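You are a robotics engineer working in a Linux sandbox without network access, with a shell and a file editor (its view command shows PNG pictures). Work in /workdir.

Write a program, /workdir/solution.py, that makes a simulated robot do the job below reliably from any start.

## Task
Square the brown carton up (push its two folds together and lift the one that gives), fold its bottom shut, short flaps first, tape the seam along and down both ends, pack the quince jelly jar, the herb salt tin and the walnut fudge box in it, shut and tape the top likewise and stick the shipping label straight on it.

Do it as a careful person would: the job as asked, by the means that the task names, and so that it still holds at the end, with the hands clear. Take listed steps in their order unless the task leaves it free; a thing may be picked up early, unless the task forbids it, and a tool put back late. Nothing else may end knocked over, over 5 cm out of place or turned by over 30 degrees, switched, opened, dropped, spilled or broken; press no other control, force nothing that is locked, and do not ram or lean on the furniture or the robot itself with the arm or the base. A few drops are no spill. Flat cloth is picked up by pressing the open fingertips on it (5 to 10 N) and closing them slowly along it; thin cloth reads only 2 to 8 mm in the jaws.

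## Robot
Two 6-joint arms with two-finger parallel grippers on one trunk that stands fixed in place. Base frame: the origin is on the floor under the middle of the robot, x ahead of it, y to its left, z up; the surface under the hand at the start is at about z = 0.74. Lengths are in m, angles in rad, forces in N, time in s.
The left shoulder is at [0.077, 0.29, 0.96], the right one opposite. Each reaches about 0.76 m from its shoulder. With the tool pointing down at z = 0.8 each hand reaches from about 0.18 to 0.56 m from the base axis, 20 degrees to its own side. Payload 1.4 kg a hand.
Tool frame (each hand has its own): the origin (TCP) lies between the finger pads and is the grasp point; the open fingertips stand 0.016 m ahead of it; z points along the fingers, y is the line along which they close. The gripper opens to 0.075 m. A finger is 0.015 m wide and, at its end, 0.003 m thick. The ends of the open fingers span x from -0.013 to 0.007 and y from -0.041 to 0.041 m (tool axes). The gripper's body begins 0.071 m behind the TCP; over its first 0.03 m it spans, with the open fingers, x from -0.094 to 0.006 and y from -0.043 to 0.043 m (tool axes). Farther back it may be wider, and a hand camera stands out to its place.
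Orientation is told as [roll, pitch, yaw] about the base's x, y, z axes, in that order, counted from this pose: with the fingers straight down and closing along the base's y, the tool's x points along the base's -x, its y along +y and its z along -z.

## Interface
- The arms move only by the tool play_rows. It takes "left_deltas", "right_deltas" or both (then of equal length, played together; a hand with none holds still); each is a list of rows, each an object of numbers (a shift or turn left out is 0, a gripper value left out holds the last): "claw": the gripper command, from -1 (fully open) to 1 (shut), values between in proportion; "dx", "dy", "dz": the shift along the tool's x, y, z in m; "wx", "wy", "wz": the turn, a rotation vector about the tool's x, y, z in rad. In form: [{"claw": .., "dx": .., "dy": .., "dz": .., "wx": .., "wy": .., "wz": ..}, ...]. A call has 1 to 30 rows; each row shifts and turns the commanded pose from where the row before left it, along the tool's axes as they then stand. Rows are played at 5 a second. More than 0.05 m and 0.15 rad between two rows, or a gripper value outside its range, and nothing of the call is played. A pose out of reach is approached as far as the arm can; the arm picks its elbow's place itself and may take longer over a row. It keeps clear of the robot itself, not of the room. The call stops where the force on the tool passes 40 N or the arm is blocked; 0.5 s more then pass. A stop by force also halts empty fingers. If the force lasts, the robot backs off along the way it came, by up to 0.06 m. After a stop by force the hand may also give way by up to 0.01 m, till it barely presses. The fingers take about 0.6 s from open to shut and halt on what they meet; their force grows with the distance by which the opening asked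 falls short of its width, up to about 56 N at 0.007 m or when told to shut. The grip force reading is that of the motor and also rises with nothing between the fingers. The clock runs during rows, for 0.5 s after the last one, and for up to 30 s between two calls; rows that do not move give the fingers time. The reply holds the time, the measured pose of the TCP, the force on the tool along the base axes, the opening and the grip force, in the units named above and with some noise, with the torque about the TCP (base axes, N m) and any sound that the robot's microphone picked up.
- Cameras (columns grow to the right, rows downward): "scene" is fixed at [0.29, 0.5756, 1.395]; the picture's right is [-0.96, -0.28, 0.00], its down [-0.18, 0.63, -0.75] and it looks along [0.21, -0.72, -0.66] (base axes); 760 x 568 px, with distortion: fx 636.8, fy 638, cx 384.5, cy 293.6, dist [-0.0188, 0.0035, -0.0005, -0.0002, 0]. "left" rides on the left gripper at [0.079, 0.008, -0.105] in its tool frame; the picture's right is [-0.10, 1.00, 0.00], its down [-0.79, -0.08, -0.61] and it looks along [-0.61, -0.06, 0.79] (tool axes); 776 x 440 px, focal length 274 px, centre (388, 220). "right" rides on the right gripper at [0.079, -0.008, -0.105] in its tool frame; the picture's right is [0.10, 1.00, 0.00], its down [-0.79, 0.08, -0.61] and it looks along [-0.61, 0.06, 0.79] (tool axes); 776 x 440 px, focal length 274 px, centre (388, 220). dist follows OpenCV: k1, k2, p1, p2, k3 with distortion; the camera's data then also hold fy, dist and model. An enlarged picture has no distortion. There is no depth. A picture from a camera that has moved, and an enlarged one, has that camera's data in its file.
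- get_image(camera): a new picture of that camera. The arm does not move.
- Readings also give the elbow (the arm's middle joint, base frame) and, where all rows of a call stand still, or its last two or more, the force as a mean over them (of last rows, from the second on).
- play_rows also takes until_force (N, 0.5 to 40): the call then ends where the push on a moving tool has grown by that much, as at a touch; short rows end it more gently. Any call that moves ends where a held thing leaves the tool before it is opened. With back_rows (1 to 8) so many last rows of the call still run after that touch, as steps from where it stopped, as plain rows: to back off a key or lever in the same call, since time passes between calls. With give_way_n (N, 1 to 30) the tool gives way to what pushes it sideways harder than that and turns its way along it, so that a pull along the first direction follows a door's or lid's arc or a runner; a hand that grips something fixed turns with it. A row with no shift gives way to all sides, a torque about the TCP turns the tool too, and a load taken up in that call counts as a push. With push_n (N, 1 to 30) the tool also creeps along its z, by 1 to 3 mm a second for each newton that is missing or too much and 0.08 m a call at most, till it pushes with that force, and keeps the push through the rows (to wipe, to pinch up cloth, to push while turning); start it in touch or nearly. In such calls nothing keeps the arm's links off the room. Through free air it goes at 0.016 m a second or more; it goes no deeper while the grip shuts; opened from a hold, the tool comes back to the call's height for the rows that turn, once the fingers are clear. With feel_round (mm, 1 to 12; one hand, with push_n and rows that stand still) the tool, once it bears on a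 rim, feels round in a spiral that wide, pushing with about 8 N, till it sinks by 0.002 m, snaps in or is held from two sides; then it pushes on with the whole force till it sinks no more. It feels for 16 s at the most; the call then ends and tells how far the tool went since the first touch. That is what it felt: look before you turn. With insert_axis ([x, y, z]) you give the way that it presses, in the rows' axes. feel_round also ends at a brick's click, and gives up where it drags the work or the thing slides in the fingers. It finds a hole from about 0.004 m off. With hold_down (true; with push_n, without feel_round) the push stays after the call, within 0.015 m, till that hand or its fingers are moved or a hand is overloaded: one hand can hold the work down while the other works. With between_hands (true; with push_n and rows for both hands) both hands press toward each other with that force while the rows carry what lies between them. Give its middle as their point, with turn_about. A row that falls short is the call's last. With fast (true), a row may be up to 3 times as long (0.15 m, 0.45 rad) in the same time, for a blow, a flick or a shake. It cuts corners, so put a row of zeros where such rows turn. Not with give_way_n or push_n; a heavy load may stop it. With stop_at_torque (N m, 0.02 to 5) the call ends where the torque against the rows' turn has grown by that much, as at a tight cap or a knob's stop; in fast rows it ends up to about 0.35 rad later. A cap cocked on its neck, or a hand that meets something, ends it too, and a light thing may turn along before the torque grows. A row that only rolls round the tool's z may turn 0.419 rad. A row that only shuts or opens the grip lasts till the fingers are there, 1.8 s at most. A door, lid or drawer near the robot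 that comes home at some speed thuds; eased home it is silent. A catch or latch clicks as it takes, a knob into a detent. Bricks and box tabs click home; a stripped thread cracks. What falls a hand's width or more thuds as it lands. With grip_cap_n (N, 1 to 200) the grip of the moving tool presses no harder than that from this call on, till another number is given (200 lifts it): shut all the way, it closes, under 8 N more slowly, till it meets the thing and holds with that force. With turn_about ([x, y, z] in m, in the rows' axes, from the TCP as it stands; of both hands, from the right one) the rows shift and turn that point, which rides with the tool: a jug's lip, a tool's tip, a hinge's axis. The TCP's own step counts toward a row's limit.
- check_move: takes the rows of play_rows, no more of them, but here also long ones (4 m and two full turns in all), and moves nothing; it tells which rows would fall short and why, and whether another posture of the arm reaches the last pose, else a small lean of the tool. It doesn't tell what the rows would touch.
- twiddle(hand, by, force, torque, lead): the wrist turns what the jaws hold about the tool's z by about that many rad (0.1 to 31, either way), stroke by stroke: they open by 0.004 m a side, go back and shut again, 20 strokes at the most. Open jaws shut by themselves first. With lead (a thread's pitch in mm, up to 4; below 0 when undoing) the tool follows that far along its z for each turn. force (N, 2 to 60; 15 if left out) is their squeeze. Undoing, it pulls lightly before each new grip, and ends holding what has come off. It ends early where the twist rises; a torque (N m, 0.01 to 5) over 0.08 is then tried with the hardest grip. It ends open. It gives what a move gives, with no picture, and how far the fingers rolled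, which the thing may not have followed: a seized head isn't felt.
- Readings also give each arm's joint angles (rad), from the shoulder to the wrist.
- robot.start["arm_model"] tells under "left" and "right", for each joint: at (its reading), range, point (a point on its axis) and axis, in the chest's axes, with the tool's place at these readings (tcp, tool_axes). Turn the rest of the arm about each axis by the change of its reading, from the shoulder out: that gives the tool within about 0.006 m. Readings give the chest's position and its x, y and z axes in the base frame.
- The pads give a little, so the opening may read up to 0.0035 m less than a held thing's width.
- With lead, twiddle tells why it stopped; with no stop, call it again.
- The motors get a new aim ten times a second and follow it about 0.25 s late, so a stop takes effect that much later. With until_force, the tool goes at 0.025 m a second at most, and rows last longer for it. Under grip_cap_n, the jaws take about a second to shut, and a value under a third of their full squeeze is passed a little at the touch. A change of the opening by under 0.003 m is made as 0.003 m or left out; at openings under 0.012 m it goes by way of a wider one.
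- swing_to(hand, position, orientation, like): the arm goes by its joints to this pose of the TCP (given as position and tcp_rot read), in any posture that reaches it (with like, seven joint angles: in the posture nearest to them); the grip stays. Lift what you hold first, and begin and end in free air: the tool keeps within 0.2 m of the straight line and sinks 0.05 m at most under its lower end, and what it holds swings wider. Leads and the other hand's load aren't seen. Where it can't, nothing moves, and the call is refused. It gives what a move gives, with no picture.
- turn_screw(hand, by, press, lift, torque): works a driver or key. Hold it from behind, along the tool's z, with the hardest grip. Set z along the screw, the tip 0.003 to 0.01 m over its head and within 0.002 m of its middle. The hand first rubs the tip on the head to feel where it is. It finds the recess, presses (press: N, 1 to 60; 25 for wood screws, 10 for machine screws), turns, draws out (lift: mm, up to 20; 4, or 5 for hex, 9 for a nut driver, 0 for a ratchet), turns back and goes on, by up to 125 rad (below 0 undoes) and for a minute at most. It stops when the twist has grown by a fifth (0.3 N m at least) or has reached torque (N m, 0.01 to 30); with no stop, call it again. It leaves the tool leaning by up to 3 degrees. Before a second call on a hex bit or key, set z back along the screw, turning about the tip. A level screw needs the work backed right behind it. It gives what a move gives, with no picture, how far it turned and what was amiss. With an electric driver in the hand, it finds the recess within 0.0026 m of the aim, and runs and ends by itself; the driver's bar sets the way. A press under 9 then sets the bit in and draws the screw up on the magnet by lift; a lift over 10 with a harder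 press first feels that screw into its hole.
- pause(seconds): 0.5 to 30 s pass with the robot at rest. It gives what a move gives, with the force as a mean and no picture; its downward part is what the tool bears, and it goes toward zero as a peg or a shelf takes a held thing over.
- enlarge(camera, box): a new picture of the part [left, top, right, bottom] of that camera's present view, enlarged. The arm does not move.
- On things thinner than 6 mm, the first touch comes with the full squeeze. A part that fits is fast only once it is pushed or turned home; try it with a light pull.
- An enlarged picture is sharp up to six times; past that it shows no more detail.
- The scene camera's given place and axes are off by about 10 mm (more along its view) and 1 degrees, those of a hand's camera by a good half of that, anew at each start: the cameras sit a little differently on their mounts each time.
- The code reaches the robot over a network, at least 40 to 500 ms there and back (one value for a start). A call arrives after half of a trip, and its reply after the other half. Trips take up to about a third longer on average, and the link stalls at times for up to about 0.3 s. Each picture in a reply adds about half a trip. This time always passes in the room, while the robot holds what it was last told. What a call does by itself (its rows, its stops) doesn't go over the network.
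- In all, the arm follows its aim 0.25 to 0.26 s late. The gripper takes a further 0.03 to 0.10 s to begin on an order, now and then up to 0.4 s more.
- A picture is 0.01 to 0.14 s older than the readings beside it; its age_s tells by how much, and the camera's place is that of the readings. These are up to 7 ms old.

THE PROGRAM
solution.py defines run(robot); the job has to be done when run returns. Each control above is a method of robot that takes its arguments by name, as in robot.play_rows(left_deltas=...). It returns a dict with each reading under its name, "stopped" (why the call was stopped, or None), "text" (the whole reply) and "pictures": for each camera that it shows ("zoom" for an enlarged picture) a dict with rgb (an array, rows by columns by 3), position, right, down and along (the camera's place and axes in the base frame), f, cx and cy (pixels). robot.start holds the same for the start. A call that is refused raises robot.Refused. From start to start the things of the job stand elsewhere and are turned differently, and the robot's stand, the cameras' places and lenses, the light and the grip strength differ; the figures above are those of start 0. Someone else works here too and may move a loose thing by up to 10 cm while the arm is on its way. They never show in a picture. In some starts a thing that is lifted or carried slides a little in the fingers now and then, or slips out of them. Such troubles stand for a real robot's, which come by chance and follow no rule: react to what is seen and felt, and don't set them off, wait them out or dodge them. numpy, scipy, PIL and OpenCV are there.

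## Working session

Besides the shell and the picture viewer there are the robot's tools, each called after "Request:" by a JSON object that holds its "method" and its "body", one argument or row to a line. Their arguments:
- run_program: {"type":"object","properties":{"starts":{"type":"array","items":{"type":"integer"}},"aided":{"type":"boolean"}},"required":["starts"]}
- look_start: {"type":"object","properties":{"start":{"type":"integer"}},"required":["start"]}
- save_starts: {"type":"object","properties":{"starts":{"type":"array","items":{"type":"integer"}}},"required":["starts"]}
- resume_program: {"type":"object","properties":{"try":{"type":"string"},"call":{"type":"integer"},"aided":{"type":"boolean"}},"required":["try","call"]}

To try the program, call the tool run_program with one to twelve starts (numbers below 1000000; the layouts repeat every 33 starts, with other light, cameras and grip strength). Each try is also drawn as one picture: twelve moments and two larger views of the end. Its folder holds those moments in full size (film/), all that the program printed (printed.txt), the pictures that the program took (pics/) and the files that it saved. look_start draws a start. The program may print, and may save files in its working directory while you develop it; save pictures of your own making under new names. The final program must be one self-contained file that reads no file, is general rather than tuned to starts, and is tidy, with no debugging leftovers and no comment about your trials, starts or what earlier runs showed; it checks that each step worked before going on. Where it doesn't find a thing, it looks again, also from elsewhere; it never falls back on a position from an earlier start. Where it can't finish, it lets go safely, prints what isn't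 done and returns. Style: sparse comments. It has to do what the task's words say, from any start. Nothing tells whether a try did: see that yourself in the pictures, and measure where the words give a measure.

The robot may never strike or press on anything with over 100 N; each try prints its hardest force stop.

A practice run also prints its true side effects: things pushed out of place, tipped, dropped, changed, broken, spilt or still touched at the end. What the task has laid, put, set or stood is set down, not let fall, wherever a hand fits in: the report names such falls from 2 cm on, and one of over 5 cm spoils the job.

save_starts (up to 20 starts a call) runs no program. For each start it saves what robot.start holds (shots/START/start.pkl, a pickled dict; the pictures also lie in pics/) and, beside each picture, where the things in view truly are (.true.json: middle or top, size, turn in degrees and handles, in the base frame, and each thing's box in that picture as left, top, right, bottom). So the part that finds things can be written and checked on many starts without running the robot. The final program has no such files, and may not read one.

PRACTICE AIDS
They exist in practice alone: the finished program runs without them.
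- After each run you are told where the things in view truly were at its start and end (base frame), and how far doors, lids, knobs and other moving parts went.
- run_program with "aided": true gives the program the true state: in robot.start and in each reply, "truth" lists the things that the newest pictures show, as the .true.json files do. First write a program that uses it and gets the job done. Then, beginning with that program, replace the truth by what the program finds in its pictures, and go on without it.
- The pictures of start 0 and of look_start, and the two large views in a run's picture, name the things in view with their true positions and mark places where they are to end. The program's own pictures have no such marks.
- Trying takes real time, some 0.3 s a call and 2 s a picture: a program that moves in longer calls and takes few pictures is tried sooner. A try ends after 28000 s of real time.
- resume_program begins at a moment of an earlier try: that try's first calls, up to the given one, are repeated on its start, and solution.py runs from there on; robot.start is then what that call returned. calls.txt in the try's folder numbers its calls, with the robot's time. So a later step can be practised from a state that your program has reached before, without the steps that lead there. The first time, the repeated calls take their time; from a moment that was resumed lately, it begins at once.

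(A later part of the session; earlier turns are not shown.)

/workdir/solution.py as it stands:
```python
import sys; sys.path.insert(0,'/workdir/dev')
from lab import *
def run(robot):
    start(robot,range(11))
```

```bash
cd /workdir; cat src/h_carton.py
```

```text
# ---------------------------------------------------------------- squaring up and moving the carton

SPOT = {False: (0.445, -0.185, rad(135)), True: (0.467, -0.19, rad(135))}
TURNED = (0.425, -0.18, rad(112))
PAD = np.array([.003, -OPEN / 2, .011])
EDGE = EY * (CREASE['front'] + FLAP)
SPLAY = rad(-18)
MOVABLE = ('carton', 'gun', *GOODS)


def beyond_tips(width):
    points = hand_points(width)
    return points[points[:, 2] < -0.01]


def touch_options(point, R, *turns):
    options, cost = variants(R, *turns)
    return pose(options, -options @ point), cost


def on_fold(angle, out=0.0, up=0.0):
    """Where a pad lies on the right wall, next to the fold that gives, in the carton's frame."""
    lean = rad(np.interp(angle, [50, 100], [40, 22]))
    W = Carton(np.eye(4), rad(angle)).wall('right')[0]
    point = apply(W, [np.interp(angle, [15, 50], [.1415, .1285]), -.072, -CARD]) + [out, 0, up]
    return pose(axes([-np.sin(lean), 0, -np.cos(lean)], -EY), point)


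def on_strip(y, z):
    return shift([.022, y, z])


def plan_opening(rig, C):
    """How the left hand pins the lower flap and the right one lifts the fold, and the merit of that."""
    solids = rig.solids(without=MOVABLE)
    pins, cost = touch_options(TIP, axes([.4, .62, -1], -EX), (EX, 7), ([0, .85, .53], 30), (EZ, 12))
    stages = [(C @ on_strip(*p), solids) for p in ((-.117, .004), (-.145, .03))]
    stages.append((stages[0][0], TRUNK, C[:3, :3] @ [0, 2, -8]))
    k, merit = best_of('left', pins, stages, beyond_tips(0), 0, cost, 0.012)
    if merit < 0.1:
        return None, None, merit
    solids.update(arm_solids('left', stages[0][0] @ pins[k], 0))
    pads, cost = touch_options(PAD, np.eye(3), (EY, 55), (EZ, 14), (EX, 7))
    stages = [(C @ on_fold(*p), solids) for p in ((2, .01, .035), (2, .014), (18,), (50,), (48, .02, .04), (103,))]
    j, other = best_of('right', pads, stages, beyond_tips(OPEN), 0, cost, 0.012)
    return pins[k], pads[j], min(merit, other)


def plan_slide(rig, C, D):
    """The two hands' poses against the flat carton's folds, in its frame, and their merit."""
    holds, merit = {}, 1
    for hand, x, ways in (('left', -.111, [axes([.35, 0, -1], -EX)]),
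                          ('right', .256, [axes(-EZ, EX), axes([.5, 0, -1], -EY)])):
        options, cost = touch_options(TIP, ways, (EY, 15), (EX, 45), (EZ, 20))
        stages = [(T @ shift([x + SIDE[hand] * .008, 0, up]), rig.solids(without=MOVABLE, flat=Carton(T, FLAT).solids()))
                  for T, up in ((C, .04), (C, 0), (D, 0))]
        k, own = best_of(hand, options, stages, beyond_tips(0), 0, cost, 0.015)
        holds[hand], merit = shift([x, 0, .002]) @ options[k], min(merit, own)
    return holds, merit


def flat_goal(rig):
    """The nearest place for the flat carton at which it can be opened and stood up."""
    C = rig.carton.frame
    x, y, turn = grid(np.arange(-2, 5) * .025, np.arange(-4, 2) * .03, rad([-20, -10, 0, 10, 20]))
    costs = np.hypot(np.hypot(x, y), turn * 0.25) * 3
    rim = shell([-.11, -.127, .005], [.255, .127, .005], .03)
    best = (0.1, None)
    for k in np.argsort(costs):
        D = shift([x[k], y[k], 0]) @ C @ shift(EX * .07) @ pose(rz(turn[k])) @ shift(-EX * .07)
        worth = 0.6 if costs[k] else 1
        if best[0] >= min(worth - costs[k], 0.35):
            break
        if costs[k] and (rig.on_table(apply(D, [[.022, -.14, 0], [.26, -.072, 0]])).min() < 0.005 or
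                         rig.room(apply(D, rim), MOVABLE).min() < 0.02):
            continue
        merit = plan_opening(rig, D)[2]
        if merit > best[0]:
            merit = min(merit, plan_standing(rig, Carton(D, rad(45)))[0], plan_slide(rig, C, D)[1] if costs[k] else 1)
        best = max(best, (min(merit, worth) - costs[k], D), key=lambda pair: pair[0])
    need(best[1] is not None, 'the flat carton lies out of reach')
    return best[1]


def slide_flat(rig, D):
    C = rig.carton.frame
    holds, merit = plan_slide(rig, C, D)
    need(merit > 0.1, 'the flat carton cannot be slid')

    def both(T, out=0.0, up=0.0):
        return {hand: T @ shift([SIDE[hand] * out, 0, up]) @ holds[hand] for hand in HANDS}

    def squeeze(T, force, down):
        return {hand: T[:3, :3] @ [-SIDE[hand] * force, 0, -down] for hand in HANDS}

    rig.travel(**both(C, .01, .04), jaws=dict.fromkeys(HANDS, 0))
    C = rig.confirm(0.015).frame
    rig.settle(*HANDS)
    rig.expect(Carton(D, FLAT))
    rig.move(**both(C, .01), step=.015, pushes=squeeze(C, 0, 1.5))
    rig.move(**both(C), step=.005, pushes=squeeze(C, 3.5, 1.5))
    rig.move(**both(D), step=.01, turn=.03, pushes=squeeze(D, 3.5, 1.5))
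    rig.move(**both(D, .01), step=.01, pushes=squeeze(D, 0, 0))
    rig.move(**both(D, .01, .05))
    rig.review()


def pin_flap(rig, C, pin):
    """Sets the left fingertips on the strip of the lower flap that the upper one leaves bare."""
    y = -.124
    for _ in range(6):
        rig.move(left=C @ on_strip(y - .008, .02) @ pin, pushes={'left': 0 * EZ}, step=.015)
        rig.move(left=C @ on_strip(y, .004) @ pin, step=.005)
        rig.press(left=C[:3, :3] @ [0, .7, -3])
        miss = short_of_flap(rig.view('left'), C, apply(rig['left'].now(), FINGER_ENDS.mean(0))) - 0.0042
        rig.debug(f'pin {y:.4f} {miss:.4f}')
        if abs(miss) < 0.0016:
            break
        y += np.clip(miss, -.01, .01)
    need(abs(miss) < 0.0016, 'the lower flap cannot be pinned')
    rig.press(left=C[:3, :3] @ [0, 2, -8])


def open_up(rig):
    """Pins the lower flap, pushes the right fold toward the left one and lifts it till the walls give."""
    c = rig.carton
    pin, pad, merit = plan_opening(rig, c.frame)
    need(merit > 0.1, 'the flat carton lies out of reach')
    rig['right'].point = PAD
    rig.travel(left=c.frame @ on_strip(-.145, .035) @ pin, right=c.frame @ on_fold(2, .01, .035) @ pad,
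               jaws={'left': 0, 'right': OPEN})
    C = rig.confirm(0.015).frame
    pin_flap(rig, C, pin)
    rig.expect(Carton(C, rad(45)), Carton(C, FLAT), Carton(C, rad(22)))
    rig.move(right=C @ on_fold(2, .016, .015) @ pad, step=.01)
    rig.settle('right')
    rig.move(right=C @ on_fold(2, .014) @ pad, step=.01, pushes={'right': -EZ * 2.5})
    rig.move(right=C @ on_fold(2, .002) @ pad, step=.005, pushes={'right': C[:3, :3] @ [-3.5, -.4, -2]})
    rig.debug('touch')
    rig.move(right=[C @ on_fold(t) @ pad for t in np.linspace(3, 20, 12)], step=.008, turn=.1,
             pushes={'right': C[:3, :3] @ [-4, -.4, 1]})
    rig.debug('20')
    rig.move(right=[C @ on_fold(t) @ pad for t in np.linspace(22, 103, 48)], step=.02, turn=.1,
             pushes={'right': C[:3, :3] @ [-1.5, -.4, 0]})
    rig.debug('opened')
    rig.move(right=[C @ on_fold(*p) @ pad for p in (*((t, .004) for t in np.linspace(95, 48, 7)), (48, .02, .05))],
             step=.025, pushes={'right': 0 * EZ})
    rig.debug('eased')
    rig.press(left=0 * EZ)
    rig.move(left=C @ on_strip(-.155, .04) @ pin)
    rig.debug('unpinned')
    rig['right'].point = TIP
    rig.believe(rig.outcomes[0])
    rig.travel(left=REST['left'])
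    rig.review()


def slanted(slant, side):
    """The tool's axes with the jaws astride a flap, coming in over its free edge at a slant."""
    z = np.c_[np.sin(rad(slant)), -np.cos(rad(slant)), 0 * slant]
    y = side[:, None] * EZ
    return np.stack([np.cross(y, z), y, z], -1)


def pinches(slants, places, depth):
    """Ways to take a flap by its faces, in the flap's frame, with the slant and the place of each."""
    slant, place, side = grid(slants, places, (-1, 1))
    tips = np.c_[place, 0 * place + FLAP - depth, 0 * place]
    return pose(slanted(slant, side), tips) @ shift(-TIP), slant, place


def pinched(rig, *hands):
    need(min(rig[hand].width for hand in hands) > 0.0008, 'a flap is not between the fingers')


def tilted(E, degrees):
    """The carton's frame when it is tilted about the far edge of its lowest flap, which lies at E."""
    return E @ pose(rx(-rad(degrees))) @ shift(-EDGE)


def astride(F, degrees, aside):
    """A flap's frame, tipped outward about its free edge and shifted to its outer side."""
    return F @ shift(EY * FLAP) @ pose(rx(-rad(degrees))) @ shift([0, -FLAP, -aside])


def rising(c, lift, askew):
    """The states of the half-open carton on its way from lying to standing at the work spot."""
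    goal = standing(*np.add(SPOT[False], [0, 0, rad(askew)]), c.angle)
    first, last = c.frame @ shift(EDGE), goal.frame @ shift(EDGE) @ pose(rx(np.pi / 2))
    way = [(0, 34, 0), (.05, 38, .6), (.25, 45, 1), (.5, 52, 1), (.75, 62, 1), (1, 72, .5), (1, 72, 0), (1, 90, 0)]
    return [c.but(tilted(raised(between(first, last, t), up * lift), tilt), flaps={BACK: SPLAY if up else SPLAY / 2})
            for t, tilt, up in way]


def before_flap(c, pitch):
    return shift(EZ * .015 - c.frame[:3, 1] * .035) @ astride(c.flap(*BACK), pitch, .022)


def plan_standing(rig, c, askews=(0,)):
    """The merit of the right hand's best hold on the upper long flap, that hold, its pitch, and the carton's way."""
    holds, slant, place = pinches(range(-56, 57, 8), (-.06, -.03, 0, .03, .06), 0.035)
    around, best = rig.solids(without=MOVABLE), (-9, None, None, None)
    for askew, lift, pitch in zip(*grid(askews, (.03, .06, .09), (40, 52))):
        way, extra = rising(c, lift, askew), lift + 0.005 * (pitch + askew) - 0.23
        stages = [(T, {**around, **s.solids([BACK])})
                  for T, s in ((before_flap(c, pitch), c), *((s.flap(*BACK), s) for s in way))]
        k, merit = best_of('right', holds, stages, hand_points(.02), 0, abs(place) * 2 + abs(slant) * .002, 0.012)
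        merit = min(merit, rig.room(np.vstack([s.points() for s in way]), MOVABLE).min() / 0.025)
        best = max(best, (merit - extra, holds[k], pitch, way), key=lambda plan: plan[0])
        if merit > 0.7:
            break
    return best


def stand_up(rig):
    """The right hand takes the half-open carton by its upper long flap and stands it bottom up."""
    c = rig.carton
    merit, H, pitch, way = plan_standing(rig, c, (0, 20, 40))
    need(merit > -0.1, 'the right hand finds no way to stand the carton up')
    A = astride(c.flap(*BACK), pitch, .022) @ H
    rig.travel(right=before_flap(c, pitch) @ H, jaws={'right': OPEN})
    rig.confirm()
    rig.expect(way[-1], c)
    rig.move(right=A, step=.015)
    skews = np.linspace(pitch, 0, 7)
    widths = 0.035 * np.sin(rad(skews)) + 0.004
    path = [astride(c.but(tilted(c.frame @ shift(EDGE), .7 * (pitch - skew))).flap(*BACK, -rad(.3 * (pitch - skew))),
                    skew, (width - 0.004) / 2) @ H for skew, width in zip(skews, widths)]
    rig.play({'right': [between(A, path[0], .5), path[0], path[0], *path, path[-1], path[-1]]},
             {'right': [widths[0] + .004] * 3 + [*widths[1:-1], 0]})
    pinched(rig, 'right')
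    poses = [s.flap(*BACK) @ H for s in way]
    for part in (poses[1:6], poses[6:]):
        rig.move(right=part, step=.022)
    rig.debug('stood')
    rig.grip('right', 0.05, 3)
    rig.move(right=raised(poses[-1], 0.012) @ shift(-EZ * 0.06))
    rig.review()


def square_up(rig, most=152):
    """Both hands take a long flap and push the two sharp folds together, past square, so that it stays square."""
    c, flaps = rig.carton, {'right': BACK, 'left': FRONT}
    holds, slant, place = pinches(range(-48, 49, 8), (-.06, -.03, 0, .03, .06), 0.035)

    def sheared(angle, up=0.006):
        s = standing(*SPOT[False], rad(angle))
        return s.but(raised(s.frame, up), flaps=dict.fromkeys(flaps.values(), SPLAY))

    states = [c.but(raised(c.frame, 0.006), flaps=dict.fromkeys(flaps.values(), SPLAY)), sheared(95), sheared(most)]
    H = {}
    for hand, flap in flaps.items():
        stages = [(s.flap(*flap) @ shift(EY * out), {**rig.solids(carton=s.solids([flap])),
                                                     **(arm_solids('right', s.flap(*BACK) @ H['right'], .02) if H else {})})
                  for s, out in ((states[0], .04), *((s, 0) for s in states))]
        H[hand] = holds[select(hand, 'square the carton', holds, stages, hand_points(.02),
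                               abs(place) * 2 + abs(slant) * .002)]

    def both(states):
        return {hand: [s.flap(*flap) @ H[hand] for s in states] for hand, flap in flaps.items()}

    A = {hand: astride(c.flap(*flap), np.degrees(c.flaps.get(flap, 0) - SPLAY), 0) @ H[hand] for hand, flap in flaps.items()}
    rig.travel(**{hand: T @ shift(-EZ * .055) for hand, T in A.items()}, jaws=dict.fromkeys(HANDS, .06))
    rig.confirm(0.012)
    rig.expect(standing(*SPOT[False], rad(88)).folded(-6, -6))
    rig.move(**A, step=.02)
    rig.together(both([states[0].but(c.frame)]), jaws=dict.fromkeys(HANDS, 0))
    rig.press(2, left=0 * EZ)
    pinched(rig, *HANDS)
    rig.together(both([states[0], *map(sheared, np.linspace(np.degrees(c.angle) + 10, most, 11))]), .02)
    rig.call('pause', seconds=4)
    rig.debug('sheared')
    rig.together(both([*map(sheared, np.linspace(most, 88, 6)), sheared(88, 0)]), .02)
    rig.play({hand: [rig[hand].aim] * 3 for hand in HANDS}, dict.fromkeys(HANDS, .05))
    rig.move(**{hand: raised(rig[hand].aim, .012) @ shift(-EZ * .075) for hand in HANDS})
    rig.review()


def turn_over(rig):
    """Two fingertips lift the carton by its ends and roll it toward its heavy, shut side."""
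    c, lid = rig.carton, rig.carton.lid()
    first = lid[2, 2] > 0.5
    pivot = apply(lid, [0, 0, -.079])
    start, end = planar(*pivot[:2], heading(lid[:3, 0]), pivot[2]), planar(*TURNED, .821)
    top = .9 if first else .865
    way = [(0, pivot[2], 0, 0), (.15, (pivot[2] + top) / 2 + .005, 10, 10), (.5, top, 36, 36), (1, top - .01, 65, 65),
           (1, end[2, 3], 65, 90)]
    frames = [between(start, end, t) for t, *_ in way]
    frames = [raised(P, z - P[2, 3]) for P, (_, z, *_) in zip(frames, way)]
    H = {}
    for hand in HANDS:
        inward = EX * SIDE[hand]
        F = shift(-inward * (LONG / 2 + CARD))
        stages = [(start @ shift(-inward * .02) @ F, rig.solids())]
        for P, (*_, turn, roll) in zip(frames, way):
            T = P @ pose(rx(rad(turn))) @ F
            body = c.but(P @ pose(rx(rad(roll))) @ inv(start) @ c.frame).solids()
            stages += [(T, rig.solids(carton=body)), (T, TRUNK, P[:3, :3] @ inward * 7)]
        hold, merit = choose(hand, stages, lambda R: 0.3 * np.abs(np.arccos(R[..., 2] @ inward) - rad(55)))
        need(merit > 0.1, f'the {hand} hand finds no way to turn the carton over')
        H[hand] = F @ hold

    def both(P, turn, out=0.0):
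        return {hand: P @ pose(rx(rad(turn)), -EX * SIDE[hand] * out) @ H[hand] for hand in HANDS}

    def squeeze(P, force, up=0.0):
        return {hand: P[:3, 0] * SIDE[hand] * force + EZ * up for hand in HANDS}

    rig.travel(**both(start, 0, .02), jaws=dict.fromkeys(HANDS, 0))
    rig.confirm()
    on_side, shut = (c.but(end @ pose(rx(rad(roll))) @ inv(start) @ c.frame) for roll in (90 * first, 0))
    rig.expect(standing(*TURNED, upright=True), on_side.resting(), shut.resting())
    rig.move(**both(start, 0, .004), step=.01)
    rig.settle(*HANDS)
    rig.move(**both(start, 0), step=.005, pushes=squeeze(start, 7))
    for P, (*_, turn, roll) in zip(frames[1:], way[1:]):
        rig.together(both(P, turn), .015, .09, pushes=squeeze(P, 7, .6 * (roll < 90)))
        rig.debug(f'turn {roll}')
    rig.press(**squeeze(end, 0))
    rig.move(**both(end, 65, .03), step=.012)
    rig.things['carton'] = {**rig.outcomes[0].solids(), 'side': box(end, [-.11, -.11, -.1], [.11, .11, .075])}
    rig.travel(**REST)
    rig.review()


def turned_over(rig):
    """Whether the carton stands upright. Its outline is the same either way up, so the tape has to tell."""
    c = rig.carton
    if abs(c.frame[2, 1]) > 0.7:
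        place = (*c.middle()[:2], heading(c.frame[:3, 0]), c.angle)
        bottom_up = standing(*place).folded(90, 90, 90)
        cover = tape_cover(rig.views, bottom_up.lid(), np.arange(-.08, .081, .01))
        if np.isfinite(cover) and c.upright() == (cover > 0.5):
            rig.believe(bottom_up if cover > 0.5 else standing(*place, True))
    return rig.carton.upright()


def at_spot(c):
    x, y, yaw = SPOT[c.upright()]
    off = c.middle()[:2] - [x, y]
    return off[0] > -0.012 and np.hypot(*off) < 0.025 and abs(wrap(heading(c.frame[:3, 0]) - yaw)) < rad(6)


def shift_carton(rig):
    """The right hand slides the open carton to the work spot by an upright flap."""
    c = rig.carton
    goal = c.but(standing(*SPOT[c.upright()], c.angle, c.upright()).frame)
    holds, slant, place = pinches(range(-48, 49, 8), (-.04, -.02, 0, .02, .04), .03)
    rig.travel(left=REST['left'])
    stages = [(raised(s.flap(*BACK), up), rig.solids('right', carton=s.solids([BACK])))
              for s in (c, goal) for up in (0, .04)]
    H = holds[select('right', 'slide the carton', holds, stages, hand_points(.04), abs(slant) * .003 + abs(place) * 3)]
    A, B = c.flap(*BACK) @ H, goal.flap(*BACK) @ H
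    rig.travel(right=raised(A, 0.045), jaws={'right': 0.05})
    rig.confirm(0.012)
    rig.expect(goal)
    rig.move(right=A, step=0.02)
    rig.settle('right')
    rig.grip('right', [.03, .015, .005, 0], 5)
    pinched(rig, 'right')
    rig.move(right=[raised(between(A, B, t), 0.003) for t in (.2, .8)] + [B], step=0.015, turn=0.07)
    rig.settle('right')
    rig.grip('right', 0.04, 4)
    rig.move(right=raised(B, 0.045))
    rig.review()
```

```bash
cd /workdir; cat dev/lab.py; cat tmp/f.sh; cat tmp/build.py
```

```text
"""Development harness: loads src/*.py, adds truth-based looking, marks and prints."""
import os, sys, glob, pickle, time
for _f in sorted(glob.glob('/workdir/src/[a-z]_*.py')): exec(compile(open(_f).read(), _f, 'exec'))
np.set_printoptions(precision=3, suppress=True, linewidth=220)
DRY = bool(os.environ.get('DRY')); deg = np.degrees
def mm(v): return np.round(np.asarray(v)*1000).astype(int)
def true_carton(things):
    """Carton from one picture's truth."""
    t = {x['name'].replace('brown carton ', ''): x for x in things}
    w = [v['now'] if 'back' not in k else 180-v['now'] for k, v in t.items() if k.endswith('wall')]
    if not w: return None
    c = Carton(np.eye(4), rad(w[0])); P = []; Q = []; A = []; B = []
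    for k, v in t.items():
        s = k.split()
        if k == 'brown carton': P.append(EZ*CARD/2); Q.append(v['centre'])
        elif s[-1] == 'wall':
            W, L = c.wall(s[0]); P.append(apply(W, [L/2, 0, -CARD/2])); Q.append(v['centre']); A.append(-EY); B.append(v['axis'])
        elif s[-1] == 'flap':
            F = c.flap(s[0], s[1], 0); P.append(F[:3, 3]); Q.append(v['pivot']); A.append(F[:3, 0]); B.append(v['axis']); c.flaps[s[0], s[1]] = rad(v['now'])
    P, Q = np.array(P), np.array(Q); R = Rotation.align_vectors(np.r_[Q-Q.mean(0), np.array(B)*.07], np.r_[P-P.mean(0), np.array(A)*.07])[0].as_matrix()
    c.frame = pose(R, Q.mean(0)-R@P.mean(0)); return c
def describe(c):
    R = c.frame[:3, :3]
    return (f"mid={mm(c.middle())} x={R[:,0].round(2)} y={R[:,1].round(2)} wall={deg(c.angle):.1f} " +
            ' '.join(f'{k[0][0]}{k[1][0]}={deg(a):.0f}' for k, a in sorted(c.flaps.items(), key=lambda a: a[0][::-1]) if abs(a) > .03))
def why(hand, H, stages, P, grace=0.):
    for F, S, *f in stages:
        q, m = ik(hand, F@H); q = leaning(hand, q, f[0]) if f else q; d = {k: clearance(hand, q[None], P, {k: v}, grace)[0] for k, v in S.items()}; k = min(d, key=d.get)
        print(f'     p={mm((F@H)[:3,3])} z={(F@H)[:3,2].round(2)} q={q.round(2)} m={m:.2f} {k} {d[k]*1000:.0f}')
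def canon(c, packed=None):
    """True carton relabelled so that its upper end is 'bottom' and x points to the left."""
    if abs(c.frame[2,1])<.7: return c
    M=c.middle(); R=c.frame[:3,:3]; fl=dict(c.flaps); ang=c.angle; sw={'front':'back','back':'front','left':'right','right':'left','top':'bottom','bottom':'top'}
    if R[2,1]>0: R=R@rx(np.pi); ang=np.pi-ang; fl={(sw[n] if n in('front','back') else n,sw[e]):a for (n,e),a in fl.items()}
    if R[1,0]<0: R=R@ry(np.pi); fl={(sw[n],e):a for (n,e),a in fl.items()}
    n=Carton(pose(R),ang,fl); return n.but(shift(M-n.middle())@n.frame)

NAMES={'box':'walnut fudge box','jar':'quince jelly jar','tin':'herb salt tin','gun':'red tape gun','label':'shipping label'}
OPT=dict(cheat=True,debug=True,quiet=False,roller=1)
def _getstate(v): return {k:x for k,x in v.__dict__.items() if k!='colour'}
def _setstate(v,d):
    v.__dict__.update(d); red,green,blue=np.log(cv2.GaussianBlur(v.rgb.astype(np.float32),(0,0),.6)+4).transpose(2,0,1)
    v.colour=np.dstack([red-green,green-blue,(red+green+blue)/3]); v.colour[~v.free]=np.nan
View.__getstate__=_getstate; View.__setstate__=_setstate
def caller(k=2): return sys._getframe(k).f_code.co_name
def cdiff(c,t):
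    d=logr(c.frame[:3,:3]@t.frame[:3,:3].T); fl=[f'{k[0][0]}{k[1][0]}{deg(c.flaps.get(k,0)-a):+.0f}' for k,a in t.flaps.items() if abs(c.flaps.get(k,0)-a)>.1]
    e=(c.middle()-t.middle())*1000; bad=np.linalg.norm(e)>6 or np.linalg.norm(d)>.06 or abs(c.angle-t.angle)>.08
    return f"err={e.round(1)} rot={deg(d).round(1)} wall{deg(c.angle-t.angle):+.1f} {' '.join(fl)}",bad
class Lab(Job):
    def __init__(s, robot):
        s.n=0; s.t=0; s.truth={}; s.tc=None; s.M=np.eye(4); s.fits=[]; s.take(robot.start); Job.__init__(s,robot)
    def take(s,r):
        if r.get('truth') and not DRY:
            for t in r['truth']: s.truth[t['name']]=t
            s.tc=true_carton(r['truth']) or s.tc
    def true(s): return canon(s.tc.but(s.M@s.tc.frame))
    def true_place(s,name):
        t=s.truth[NAMES[name]]; return s.M@planar(*t['centre'][:2],rad(t['yaw']+90*(name=='label')))
    def call(s,name,**k):
        r=Job.call(s,name,**k); s.n+=1; s.take(r)
        if name=='play_rows' and not DRY:
            with open('joints.pkl','ab') as f:
                for h,a in s.arms.items():
                    if h+'_deltas' in k: q=ik(h,a.read)[0]; pickle.dump(dict(n=s.n,hand=h,cmd=ik(h,a.command)[0],read=q,aim=a.angles(a.aim),at=a.joints(),give=a.give(q,a.push),lag=a.lag,push=a.push,weight=a.weight,rows=len(k[h+'_deltas']),F=r[h+'_force'],who=caller(4)+'.'+caller(3)),f)
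        if any('out of reach' in k for k in r): print('  SHORT',s.n,caller(4),caller(5),[k for k in r if 'out of reach' in k][0][:150])
        if 'left_position' in r:
            s.r=r; s.t=r['time']; extra=[l for l in r['text'].split('\n') if l.strip() and not l.startswith(('time','left_','right_','chest','left joints','right joints','stops so far'))]
            if extra: print('  TEXT',s.n,' / '.join(extra)[:200])
        return r
    def play(s,paths,jaws=None,pushes=None,**o):
        if DRY:
            out={}
            for h,p in paths.items():
                q=ik(h,np.array(p[::2]+p[-1:]))[0]; P=np.vstack([hand_points(np.ravel((jaws or {}).get(h,s[h].jaws))[-1]),s[h].load])
                for k,v in s.solids(None if len(paths)==2 else h,['carton']).items():
                    if k not in('table','load') and (d:=clearance(h,q,P,{k:v}).min())<.003 and not (k.split()[0] in NAMES and k.split()[0]==getattr(s,'cur',0)): out[h[0]+':'+k]=int(d*1000)
            if len(paths)==2:
                d=min(clearance('right',ik('right',paths['right'][min(i,len(paths['right'])-1)])[0][None],s['right'].points(),arm_solids('left',paths['left'][min(i,len(paths['left'])-1)],s['left'].jaws))[0] for i in range(0,max(map(len,paths.values())),2))
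                if d<.005: out['arms']=int(d*1000)
            f=sys._getframe(1)
            while f.f_code.co_name in('move','press','grip','settle','together','play'): f=f.f_back
            if out: print('  CLOSE',f.f_code.co_name,f.f_lineno,out)
        Job.play(s,paths,jaws,pushes,**o)
        if DRY:
            for h,w in (jaws or {}).items():
                if np.ravel(w)[-1]==0:
                    f=sys._getframe(1); W=.002
                    while f:
                        if f.f_code.co_name=='pick_up': W=GRIPS[f.f_locals['name']][0]
                        f=f.f_back
                    s[h].width=s.robot.w[h]=W
    def survey(s):
        if not DRY:
            Job.survey(s); print('  found',*[f"{k} {mm((s.places[k]-s.true_place(k))[:2,3])}" for k in NAMES if NAMES[k] in s.truth],'table',mm(s.table[:2,3]),deg(heading(s.table[:3,0])).round(),s.width,len(s.things['others'])); return
        L=pickle.load(open('/workdir/dev/layouts.pkl','rb'))[s.robot.n]; s.believe(Carton(L['carton'],FLAT)); s.table,s.width,s.things['others']=L['table']
        for k in NAMES: s.note(k,L[k])
        for h in HANDS: s.robot.T[h]=s[h].read=s[h].aim=ASIDE[h]; s[h].sync()
    def debug_cal(s,x,a,b):
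        t=s.truth['brown carton']; s.M=planar(*x[30:])@inv(planar(*t['centre'][:2],rad(t['yaw'])))
        print(f'  cal {np.median(abs(a)):.2f} {np.median(abs(b)):.2f}',deg(x[:6]).round(1),deg(x[12:18]).round(1),'trunk',mm(x[24:30]),'flat',mm(x[30:32]),deg(x[32]).round())
    def see(s,name,hand,**k):
        s.cur=name
        if DRY:
            if k: s.visit(hand,s.places[name][:3,3]+EZ*.04,[.4,0,-1],.22)
            return s.places[name]
        s.truth.pop(NAMES[name],None); before=s.places[name]; s.seen=[]
        try: G=Job.see(s,name,hand,**k)
        finally: pickle.dump((s.seen,name,before,s.true_place(name) if NAMES[name] in s.truth else None),open(f'see_{s.n:03}.pkl','wb'))
        if NAMES[name] in s.truth:
            T=s.true_place(name); print(f'[{s.n} {s.t:.0f}s] {caller()} {name} at',mm(G[:2,3]),'moved',mm((G-before)[:2,3]),'err',((G-T)[:2,3]*1000).round(1),deg(wrap(heading(G[:3,0])-heading(T[:3,0]),SYMMETRY[name] or 1e-9)).round(1),'tilt',s.truth[NAMES[name]].get('tilt'),len(s.seen))
        return G
    def view(s,*a,**k):
        if DRY: return None
        v=Job.view(s,*a,**k); s.seen=getattr(s,'seen',[])[-7:]+[v]; return v
    def debug_fit(s,views,guesses,radius,c,share,error):
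        s.fits.append(f"{''.join(v.camera[0] for v in views)}:{share:.2f}/{error*1000:.1f}"); s.last=(views,guesses,radius)
    def see_carton(s,*guesses,**k):
        if DRY: s.believe(guesses[0]); return s.carton
        who=caller(3) if caller() in('review','confirm') else caller(); who+='?'*(caller()=='confirm')
        s.fits=[]
        try: c=Job.see_carton(s,*guesses,**k)
        except Failed:
            if not OPT['cheat']: raise
            c=guesses[0]
        finally: pickle.dump((*s.last,s.true()),open(f'fit_{s.n:03}.pkl','wb'))
        t=s.true(); text,bad=cdiff(c,t); print(f'[{s.n} {s.t:.0f}s]',who,describe(t),'|',text,*s.fits,'BAD'*int(bad))
        if bad and OPT['cheat']:
            g=min(guesses,key=lambda g:gap(g.frame,t.frame)[1]+abs(g.angle-t.angle)); s.believe(g.but(t.frame,t.angle if g.angle!=FLAT else None,{k:a for k,a in t.flaps.items() if g.flaps.get(k)!=np.pi/2}))
        return s.carton
    def debug(s,tag):
        if tag.startswith('HITCH'): print(f'[{s.n} {s.t:.0f}s]',tag); assert not DRY,tag
        if DRY or not OPT['debug']: return
        s.call('get_image',camera='scene'); c=s.true(); F=c.lid() if abs(c.frame[2,1])>.7 else c.frame
        print(f'[{s.n} {s.t:.0f}s] ({tag})',describe(c),*[f"{h[0]}:{mm(apply(inv(F)@s[h].now(),s[h].point))} e={mm(F[:3,:3].T@(apply(s[h].now(),s[h].point)-apply(s[h].aim,s[h].point)))}" for h in HANDS])
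    def debug_roller(s,lid,H,place,along,up):
        if DRY or not OPT['roller']: return
        R=s['right']; G=R.now()@inv(H); r=s.r; t=''
        if OPT['roller']>1:
            s.truth.pop(NAMES['gun'],None); s.call('get_image',camera='scene'); g=s.truth.get(NAMES['gun'])
            if g:
                L=s.true().lid(); c,h=apply(s.M,g['centre']),apply(s.M,g['handles'][0]); Q=Rotation.align_vectors([h-c,G[:3,2]],[[-.094,-.017,0],EZ],[np.inf,1])[0].as_matrix()
                t=f"true {mm(apply(inv(L),c+Q@(ROLLER-[0,0,.029])))} slip {deg(logr(G[:3,:3].T@Q)).round(0)} tilt {g['tilt']} lid {mm((inv(lid)@L)[:3,3])}"
        print(f"   {s.n} {np.array([*place,along,up])} at {mm(apply(inv(lid)@G,ROLLER))} w {R.width*1000:.1f} F {(lid[:3,:3].T@r['right_force']).round(0)}",t)
    def debug_tape(s,views,F,lengths):
        print('  tape',''.join(v.camera[0] for v in views),tape_cover(views,F,lengths)); pickle.dump((views,F,lengths,s.true()),open(f'tape_{s.n:03}_{len(lengths)}_{lengths[0]*1000:.0f}.pkl','wb'))
    def debug_label(s,views,L,x,share,errors):
        t=s.truth.get(NAMES['label']); print('  label',''.join(v.camera[0] for v in views),(x*[1000,1000,57,1000,57,57]).round(1),f'{share:.2f}',(errors[:3]*[1000,1000,57]).round(1),'true',mm(apply(s.M,t['centre'])-L[:3,3]),deg(wrap(rad(t['yaw']+90)+heading(s.M[:3,0])-heading(L[:3,0]),np.pi)).round(1),t['tilt'])
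        pickle.dump((views,L),open(f'label_{s.n:03}.pkl','wb'))
    def mark(s,name):
        if not DRY: pickle.dump({k:v for k,v in s.__dict__.items() if k not in('robot','seen','last','r')},open(f'mark_{name}.pkl','wb')); print('MARK',name,'call',s.n)
def describe(c):
    R=c.frame[:3,:3]
    return (f"{mm(c.middle())} yaw={deg(heading(R[:,0])):.0f} up={R[2,1]:.2f} wall={deg(c.angle):.1f} "+' '.join(f'{k[0][0]}{k[1][0]}={deg(a):.0f}' for k,a in sorted(c.flaps.items(),key=lambda a:a[0][::-1]) if abs(a)>.05 and not(k[1]=='top' and abs(a-1.57)<.1)))
_best_of=best_of
def best_of(hand,options,*a,**k):
    i,m=_best_of(hand,options,*a,**k); f=sys._getframe(1)
    if (f.f_code.co_name=='select' or (f.f_code.co_name=='choose' and f.f_locals['spread'] is None)) and m<(.45 if OPT["quiet"] else .5):
        T=a[0][0][0]@(options[i] if np.ndim(options)==3 else options[0,i]); print(f"  low {hand[0]} {f.f_locals.get('what',caller(3))}: m={m:.2f} z={T[:3,2].round(2)}")
        if m<.2 and np.ndim(options)==3 and not OPT['quiet']: why(hand,options[i],a[0],a[1])
    return i,m
if DRY: short_of_flap=lambda *a:.005
def start(robot,steps,mark=None):
    if mark:
        g=Lab.__new__(Lab); g.__dict__.update(pickle.load(open(f'/workdir/runs/{mark}.pkl','rb'))); g.robot=robot
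        if DRY: robot.T={h:g[h].command for h in HANDS}; robot.w={h:g[h].width for h in HANDS}
    else: g=Lab(robot)
    for k in steps:
        try:
            g.expect()
            if callable(k): k(g)
            else: STEPS[k][1](g); g.mark(f's{k}')
        except Failed as e:
            print('FAILED',k,e)
            if DRY and not OPT['quiet']: raise
            break
    return g
if DRY:
    taped=lambda rig: [rig.travel(**{h:view_pose(rig,h,apply(rig.carton.lid(),[w*.1085,0,-.025]),-w*rig.carton.lid()[:3,0]-.7*EZ,.26)}) or rig.travel(**{h:b}) for h,w,b in (('right',-1,rig['right'].aim),('left',1,rig['left'].aim))]
    see_label=lambda rig,L,loose:(np.eye(4),1)
    Arm.realign=lambda s:None
    _now=Arm.now; Arm.now=lambda s: s.aim if hasattr(s,'aim') else _now(s)
def torques(g,F):
    for h in HANDS:
        a=g[h]; qc=ik(h,a.command)[0]; qr=ik(h,a.read)[0]; R=F[:3,:3].T
        print(f'     {h[0]} cmd-read',mm(qc-qr),'ff',mm(a.give(qr,a.push)),'lag',a.lag.round(1),'miss',mm(a.angles(a.aim)-a.joints()),'F',(R@g.r[h+'_force']).round(0))
#!/bin/bash
# filtered printed.txt: f.sh RUN [cols]
grep -v "^   [0-9]" /workdir/runs/$1/printed.txt | grep -v "TEXT.*rip$" | grep -v "^     p=" | grep -v "^  low" | sed 's/ up=-1.00//; s/bb=90 fb=90 lb=90 rb=90/shut/; s/rot=\[[^]]*\] //' | cut -c1-${2:-200}
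"""builds the self-contained solution: python tmp/build.py [out]"""
import glob,re,sys,ast
src=[open(f).read().strip('\n') for f in sorted(glob.glob('/workdir/src/[a-z]_*.py'))]
text='\n\n\n'.join(src)+'\n'
lines=[l for l in text.split('\n') if not re.match(r'\s*(rig|self)\.(debug\w*|mark)\(',l)]
text='\n'.join(lines)
ast.parse(text)
for k,l in enumerate(lines):
    if len(l)>120: print('long',k+1,len(l),l.strip()[:70])
    if re.search('debug|mark\(',l): print('left',k+1,l)
open(sys.argv[1] if len(sys.argv)>1 else '/workdir/solution.py','w').write(text)
print(len(lines),'lines')
```

```bash
cd /workdir; cat src/i_shut.py src/k_tape.py
```

```text
# ---------------------------------------------------------------- shutting an end

def fold_short_flaps(rig):
    """Each hand bends a short flap in with the pad of a finger, both at once so that the carton stays put."""
    c, flaps, width = rig.carton, dict(zip(HANDS, SHORTS)), 0.04
    most = {'left': 124 if c.upright() else 140, 'right': 140}  # the left flap must not be bent onto the tin
    slant, tilt, side = grid(range(-48, 49, 8), range(0, 61, 6), (-1, 1))
    R = rx(-rad(tilt)) @ slanted(slant, side)
    pads = np.c_[0 * side + 0.003, -side * width / 2, 0 * side + 0.014]
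    options = pose(R) @ shift(-pads)
    points = hand_points(width)
    points = points[points[:, 2] < -0.012]
    creases = {hand: c.flap(*flaps[hand], 0) for hand in HANDS}
    F = {hand: pose(axes(creases[other_of(hand)][:3, 3] - T[:3, 3], T[:3, 0]), T[:3, 3])
         for hand, T in creases.items()}

    def spot(hand, part, out=0.0, up=0.0):
        return F[hand] @ shift(rx(rad(most[hand]) * part) @ [0, 0.055 + up, -CARD / 2 - out])

    def bent(part):
        return c.but(flaps={flaps[hand]: rad(most[hand]) * part for hand in HANDS})

    H = {}
    for hand in HANDS * 2:
        other = other_of(hand)
        stages = [(spot(hand, *way), {**rig.solids(carton=bent(way[0]).solids([flaps[hand]])),
                                      **(arm_solids(other, spot(other, *way) @ H[other], width) if H else {})})
                  for way in ((0, .025, .03), (0,), (.3,), (.6,), (.92,))]
        k = select(hand, 'fold a short flap', options, stages, points, abs(slant) * .003 + abs(tilt - 15) * .006, .015)
        H[hand], rig[hand].point = options[k], pads[k]

    def follow(parts, force, step, *off):
        pushes = {hand: F[hand][:3, :3] @ rx(rad(most[hand]) * parts[-1]) @ EZ * force for hand in HANDS}
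        rig.move(**{hand: [spot(hand, part, *off) @ H[hand] for part in parts] for hand in HANDS}, step=step,
                 pushes=pushes)

    rig.travel(**{hand: spot(hand, 0, .025, .03) @ H[hand] for hand in HANDS}, jaws=dict.fromkeys(HANDS, width))
    rig.confirm()
    rig.expect(bent(0.58))
    follow([0], 0, .015, .008)
    rig.settle(*HANDS)
    follow([.06], 2.5, .012)
    for first, last in ((.06, .22), (.22, .5), (.5, .75), (.75, 1)):
        follow(np.linspace(first, last, 5), 3.3, .012)
    rig.call('pause', seconds=4)
    rig.debug('bent')
    follow(np.linspace(1, .47, 8), 0, .02)
    rig.move(**{hand: rig[hand].aim @ shift(-EZ * .03) for hand in HANDS})
    for arm in rig.arms.values():
        arm.point = TIP
    rig.review()


def pinch_end(rig, flap, others):
    """The left hand takes an upright long flap by its near end. Returns the hold."""
    c, way = rig.carton, 1 if flap == FRONT else -1
    holds, slant, _ = pinches(way * np.arange(48, 97, 8), -way * np.array([.08, .07]), 0.018)
    stages = [(c.flap(*flap, rad(angle)), {**rig.solids(carton=c.solids([flap, *SHORTS])), **others})
              for angle in (0, 40, 75)] + [(c.flap(*flap, rad(80)), TRUNK, -EZ * 3)]
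    H = holds[select('left', 'bend a long flap', holds, stages, hand_points(0.01), abs(abs(slant) - 80) * .002)]
    A = c.flap(*flap) @ H
    rig.travel(left=A @ shift(-EZ * 0.045), jaws={'left': 0.04})
    rig.confirm()
    rig.expect(c.but(flaps={flap: rad(45), **dict.fromkeys(SHORTS, rad(87))}))
    rig.move(left=A, step=0.015)
    rig.settle('left')
    rig.grip('left', [.02, .01, 0], 4)
    pinched(rig, 'left')
    return H


def bend(rig, flap, H, first, last, down):
    poses = [rig.carton.flap(*flap, rad(angle)) @ H for angle in np.linspace(first, last, 8)]
    rig.move(left=poses, step=0.012, pushes={'left': -EZ * down})


def let_spring(rig, flap, H):
    bend(rig, flap, H, 80, 48, 0)
    rig.grip('left', 0.025, 3)
    rig.move(left=rig['left'].aim @ shift(-EZ * 0.05), step=0.02)
    rig.review()


def bend_front_flap(rig):
    """Bends the first long flap till it stays half shut, while the right hand holds the short ones down."""
    c = rig.carton
    lid = c.lid()
    tilt, aside = grid(range(8, 29, 2), np.arange(.012, .041, .004))
    holds = pose(rx(-rad(tilt)) @ axes(-EZ, EY), np.c_[0 * tilt, aside, 0 * tilt - 0.011]) @ shift(-TIP)
    back = 7 + np.clip(np.degrees(c.flaps.get(BACK, 0)), -4, 0)
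    stages = [(lid @ shift([0, .01, .06]), rig.solids(carton=c.folded(0, back, 80).solids())),
              *((lid, rig.solids(carton=c.folded(angle, back).solids(SHORTS))) for angle in (0, 20, 40, 60, 75))]
    hold = lid @ holds[select('right', 'hold the short flaps', holds, stages, hand_points(OPEN))]
    H = pinch_end(rig, FRONT, arm_solids('right', hold, OPEN))
    rig.travel(right=raised(hold, 0.035) @ shift(-EZ * 0.03), jaws={'right': OPEN})
    rig.settle('right')
    rig.move(right=[raised(hold, 0.03), hold], step=0.015, pushes={'right': -EZ * 4})
    rig.debug('held')
    need(rig['right'].now()[2, 3] < hold[2, 3] + 0.016, 'the short flaps do not go down')
    bend(rig, FRONT, H, 0, 80, 2)
    rig.debug('rolled')
    rig.move(right=raised(hold, 0.02) @ shift(-EZ * 0.045), pushes={'right': 0 * EZ})
    rig.believe(c.folded(80, 0, 90))
    rig.travel(right=REST['right'])
    let_spring(rig, FRONT, H)


def bend_back_flap(rig):
    H = pinch_end(rig, BACK, {})
    rig.press(left=-EZ * 2.5)
    bend(rig, BACK, H, 0, 80, 2.5)
    rig.call('pause', seconds=4)
    rig.debug('rolled')
    let_spring(rig, BACK, H)


def hold_shut(rig, others):
    """The left hand presses both long flaps down with its open fingertips, and stays clear of the other solids."""
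    shut, point = rig.carton.folded(90, 90, 90), np.array([.005, 0, .016])
    lid = shut.lid()
    tilt, along = grid(range(30, 76, 5), (.04, .06, .08))
    holds = pose(ry(rad(tilt)) @ axes(-EZ, EX), along[:, None] * EX) @ shift(-point)
    around = rig.solids(carton=shut.solids([FRONT, BACK, *SHORTS]))
    stages = [(raised(lid, 0.07), rig.solids()), *((lid, {**around, **solids}) for solids in others),
              (raised(lid, 0.025), grown(others[-1], 0.01))]
    H = lid @ holds[select('left', 'hold the flaps down', holds, stages, hand_points(.03), tilt * .004 + along * 2, .02)]
    rig['left'].point = point
    rig.things['carton'] = shut.folded(40, 40).solids()
    rig.travel(left=raised(H, 0.08), jaws={'left': OPEN})
    rig.confirm()
    rig.expect(shut, shut.folded(48, 48, 87))
    rig.move(left=raised(H, 0.05))
    rig.settle('left')
    angles, radius = rad(np.r_[np.linspace(40, 90, 14), 90, 90]), 0.058
    widths = np.minimum(OPEN, SHORT + CARD - 2 * radius * np.sin(angles) + CARD * np.cos(angles))
    pushes = -EZ * np.interp(np.arange(16), [-1, 3, 8, 15], [0, 5, 8, 11])[:, None]
    rig.play({'left': [raised(H, radius * np.cos(angle)) for angle in angles]}, {'left': widths}, {'left': pushes})
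    rig.debug('pressed')
    need(rig['left'].now()[2, 3] < H[2, 3] + 0.012, 'the long flaps do not go down')
    rig.believe(shut)
    return rig.see_carton(shut)
# ---------------------------------------------------------------- taping

# The roller's way: mm along the seam, mm over the lid, the handle's rise in degrees, N along, N up, and rows.
FAR_HALF = np.array([
    (-150, -48, 82, 0, 0, 0), (-135, -48, 84, 0, 0, 3), (-120.5, -48, 84, 1.5, 0, 4), (-120.5, -48, 84, 5.5, .5, 5),
    (-120.5, -35, 84, 5.5, .8, 3), (-120.5, -22, 84, 5.5, .8, 3), (-120.5, -8, 84, 5.5, .8, 3),
    (-120.5, -8, 84, 1.5, .5, 3), (-118.5, 6, 84, 1.5, .3, 2), (-110, 9, 83, 1.5, -.5, 2), (-110, 8.4, 82, 2.7, -5, 3),
    (-110, 9, 82, 1, -.5, 3), (-97, 13, 80, 1, 0, 3), (-97, 12, 80, .5, -6, 3), (-70, 12, 74, .5, -6, 4)])
NEAR_HALF = np.array([
    FAR_HALF[-1], (0, 12, 56, .5, -6, 7), (50, 12, 48, .5, -6, 5), (98, 12, 43, .5, -6, 5), (100, 12, 42, .5, -2, 2),
    (110, 8.4, 42, 0, -1.5, 2), (110, 8.4, 42, -1.8, -5, 3), (111, 9, 41, 0, -1, 3), (121.5, 3, 39, 0, -.3, 2),
    (120.5, -9, 36, -1, -.3, 2), (120.5, -9, 36, -5.5, -.5, 4), (120.5, -22, 31, -5.5, -.8, 3),
    (120.5, -33, 30, -5.5, -.8, 3), (120.5, -43, 30, -5.5, -.8, 3)])
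CUTS = np.array([NEAR_HALF[-1], *((120.5, -46, rise, -4.5, -.3, 3) for rise in range(38, 69, 6))])
BACKHAND = pose(ry(-rad(20)) @ axes(-EZ, EX), [-.045, -.017, .008]) @ shift(-TIP)
FOREHANDS = pose(ry(-rad(np.arange(10, 36, 6.0))) @ axes(-EZ, -EX), [-.06, -.017, .012]) @ shift(-TIP)


def gun_at(along, up, rise):
    """The gun's frame in the lid's."""
    R = ry(-rad(rise)) @ np.array([[-1.0, 0, 0], [0, 0, 1], [0, 1, 0]])
    return pose(R, np.array([along, 0, up]) / 1000) @ shift(-ROLLER)


def backhand_merit(rig, G):
    return best_of('right', BACKHAND[None], over(rig, 'gun', G), hand_points(.055))[1]


def stage_gun(rig):
    """Lays the tape gun aside, turned so that the right hand can take it as it has to for taping."""
    G, points = rig.places['gun'], points_of('gun')
    x, y, yaw = grid(np.arange(.3, .53, .02), np.arange(-.74, -.5, .02), rad(np.arange(0, 61, 10)))
    spots = pose(rz(yaw), np.c_[x, y, 0 * x + TABLE])
    P = apply(spots, points[::2])
    busy = rings(SPOT[False], .2, [TABLE])
    if rig.carton.angle == FLAT:
        busy = np.vstack([busy, apply(flat_goal(rig), [[.3, -.1, 0], [.3, 0, 0], [.26, .12, 0]])])
    away = np.linalg.norm(P[:, :, None, :2] - busy[:, :2], axis=3).min((1, 2))
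    cost = 8 * np.maximum(0, 0.1 - away) + np.hypot(x - .37, y + .66)
    cost += 99 * ((rig.on_table(apply(spots, [.03, 0, 0])) < 0.05) | (rig.room(P, ['gun']).min(1) < 0.02))
    best = (-9, None, None)
    for k in np.argsort(cost)[:150]:
        if 1 - cost[k] > best[0] and (merit := backhand_merit(rig, spots[k])) > 0.3:
            stages = over(rig, 'gun', spots[k]) + over(rig, 'gun', G)
            j, other = best_of('right', FOREHANDS, stages, hand_points(.055), room=.012)
            best = max(best, (min(merit, other) - cost[k], spots[k], j), key=lambda plan: plan[0])
    need(best[0] > -1, 'there is no room for the tape gun')
    pick_up(rig, 'right', 'gun', FOREHANDS, 0.1 * np.abs(np.arange(len(FOREHANDS)) - best[2]))
    if rig.home is None:
        rig.home = rig.places['gun']
    put_down(rig, 'right', best[1])


def return_gun(rig):
    stages = over(rig, 'gun', rig.home)
    merits = [best_of('right', H[None], stages, hand_points(.055), room=.012)[1] for H in FOREHANDS]
    pick_up(rig, 'right', 'gun', FOREHANDS, -np.array(merits))
    put_down(rig, 'right', rig.home)


def gun_sweep(rig, lid, H, legs, asked=False):
    """The right arm and the gun as solids at each leg, where they stand or where they are asked to."""
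    sweep = []
    for *place, along, up, _ in legs:
        T = lid @ gun_at(*place) @ H
        if asked:
            q = rig['right'].angles(T) - rig['right'].offsets
            q = leaning('right', q, lid[:3, :3] @ [along, 0, up], apply(inv(H), ROLLER))
            T = fk('right', leaning('right', q, EZ * GRIPS['gun'][3], apply(inv(H), GRIPS['gun'][4])))
        sweep.append({**arm_solids('right', T, GRIPS['gun'][0]), **solids_of('gun', T @ inv(H))})
    return sweep


def roll_on(rig, lid, H, legs):
    """Goes from the first leg to the last, and lets the arm catch up after each."""
    for start, (*place, along, up, rows) in zip(legs, legs[1:]):
        path = [lid @ gun_at(*point) @ H for point in np.linspace(start[:3], place, int(rows) + 1)[1:]]
        rig.play({'right': path}, pushes={'right': lid[:3, :3] @ [along, 0, up]})
        rig.debug_roller(lid, H, place, along, up)


def cut_tape(rig, lid, H):
    """Tips the gun till the blade is heard to cut, and draws it off the wall."""
    for legs in zip(CUTS, CUTS[1:]):
        roll_on(rig, lid, H, legs)
        if rig.sounds[-1:] == ['snap'] and legs[1][2] > 45:
            break
    along, up, rise = legs[1][:3]
    roll_on(rig, lid, H, [legs[1], (along, up, rise, 0, 0, 3), (along + 25, up, rise, 0, 0, 4)])


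def hold_aside(rig, lid, H):
    """The left hand leaves the seam and holds the carton by the far edge of its lid."""
    arm, P = rig['left'], lid @ shift([.06, -.06, 0])
    late = NEAR_HALF[[2, 6, 11, 13]]
    stages = [(P, {**rig.solids(), **solids}) for solids in gun_sweep(rig, lid, H, [NEAR_HALF[0], *late])]
    stages += [(P, grown(solids, 0.02), -EZ * 15) for solids in gun_sweep(rig, lid, H, [*late, CUTS[5]], True)]
    hold, merit = choose('left', stages, lambda R: 0.4 * np.arccos(-R[:, 2, 2]))
    need(merit > 0.1, 'the left hand finds no way to hold the carton')
    rig.press(left=0 * EZ)
    rig.move(left=raised(arm.aim, 0.025))
    arm.point = TIP
    rig.travel(left=raised(P @ hold, 0.025), jaws={'left': 0})
    rig.move(left=P @ hold, step=0.01, pushes={'left': -EZ * 3})
    rig.press(left=-EZ * 15)


def tape_cover(views, F, lengths):
    """How much of a stretch along the frame's x is seen to be redder than the card beside it; nan if out of sight."""
    along, across = np.meshgrid(lengths, (-.055, .055, -.008, .008))
    P, rises = apply(F, np.stack([along, across, 0 * along], -1)), []
    for view in views:
        if unit(view.eye - F[:3, 3]) @ F[:3, 2] > 0.3:
            red = view.read(view.tinted((1, 0, 0), 1), P)
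            rises.append(red[2:] - np.fmin(*red[:2]))
    rises = np.ma.median(np.ma.masked_invalid(np.reshape(rises, (-1, 2, len(lengths)))), 0) if rises else None
    return np.nan if rises is None or rises.count() < 0.7 * rises.size else (rises > 0.12).mean()


def taped(rig):
    """Whether tape is seen all along the seam and down both ends."""
    lid = rig.see_carton(rig.carton).lid()
    views = rig.glance(rig.carton.points())
    for hand, way, lengths in (('right', 0, np.arange(-.1, .101, .01)), ('right', -1, np.arange(-.005, .0151, .004)),
                               ('left', 1, np.arange(-.015, .0051, .004))):
        F = lid @ pose(ry(way * np.pi / 2), [way * (LONG / 2 + CARD), 0, -.025 * abs(way)])
        for aside in (0, .5, -.5):
            if np.isnan(tape_cover(views, F, lengths)):
                views += rig.visit(hand, F[:3, 3], aside * F[:3, 1] - F[:3, 2] - 0.7 * EZ, 0.26)
        rig.debug_tape(views, F, lengths)
        if tape_cover(views, F, lengths) < 0.8:
            return False
    return True


def tape(rig):
    """Shuts the long flaps and runs one strip up the far wall, along the seam and down the near wall."""
    if backhand_merit(rig, rig.places['gun']) < 0.15:
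        stage_gun(rig)
    lid = rig.carton.lid()
    sweep = gun_sweep(rig, lid, BACKHAND, FAR_HALF[[1, 6, 9, -1]]) + gun_sweep(rig, lid, BACKHAND, FAR_HALF[-1:], True)
    lid = hold_shut(rig, sweep).lid()
    H = pick_up(rig, 'right', 'gun', BACKHAND[None])
    rig['right'].point = apply(inv(H), ROLLER)
    rig.travel(right=lid @ gun_at(*FAR_HALF[0, :3]) @ H)
    rig.settle('right')
    rig.press(left=-EZ * 17)
    rig.mark('ready%d' % rig.carton.upright())
    lay_strip(rig, lid, H)


def lay_strip(rig, lid, H):
    rig.sounds.clear()
    roll_on(rig, lid, H, FAR_HALF)
    hold_aside(rig, lid, H)
    roll_on(rig, lid, H, NEAR_HALF[:-1])
    whole = 'snap' not in rig.sounds
    roll_on(rig, lid, H, NEAR_HALF[-2:])
    cut_tape(rig, lid, H)
    rig.debug('cut')
    rig.press(left=0 * EZ)
    rig.move(left=raised(rig['left'].aim, 0.03))
    rig.debug('lifted')
    rig.travel(left=REST['left'])
    rig.debug('left gone')
    put_down(rig, 'right', rig.places['gun'])
    need(taped(rig) and whole, 'the tape does not run all the way')
```

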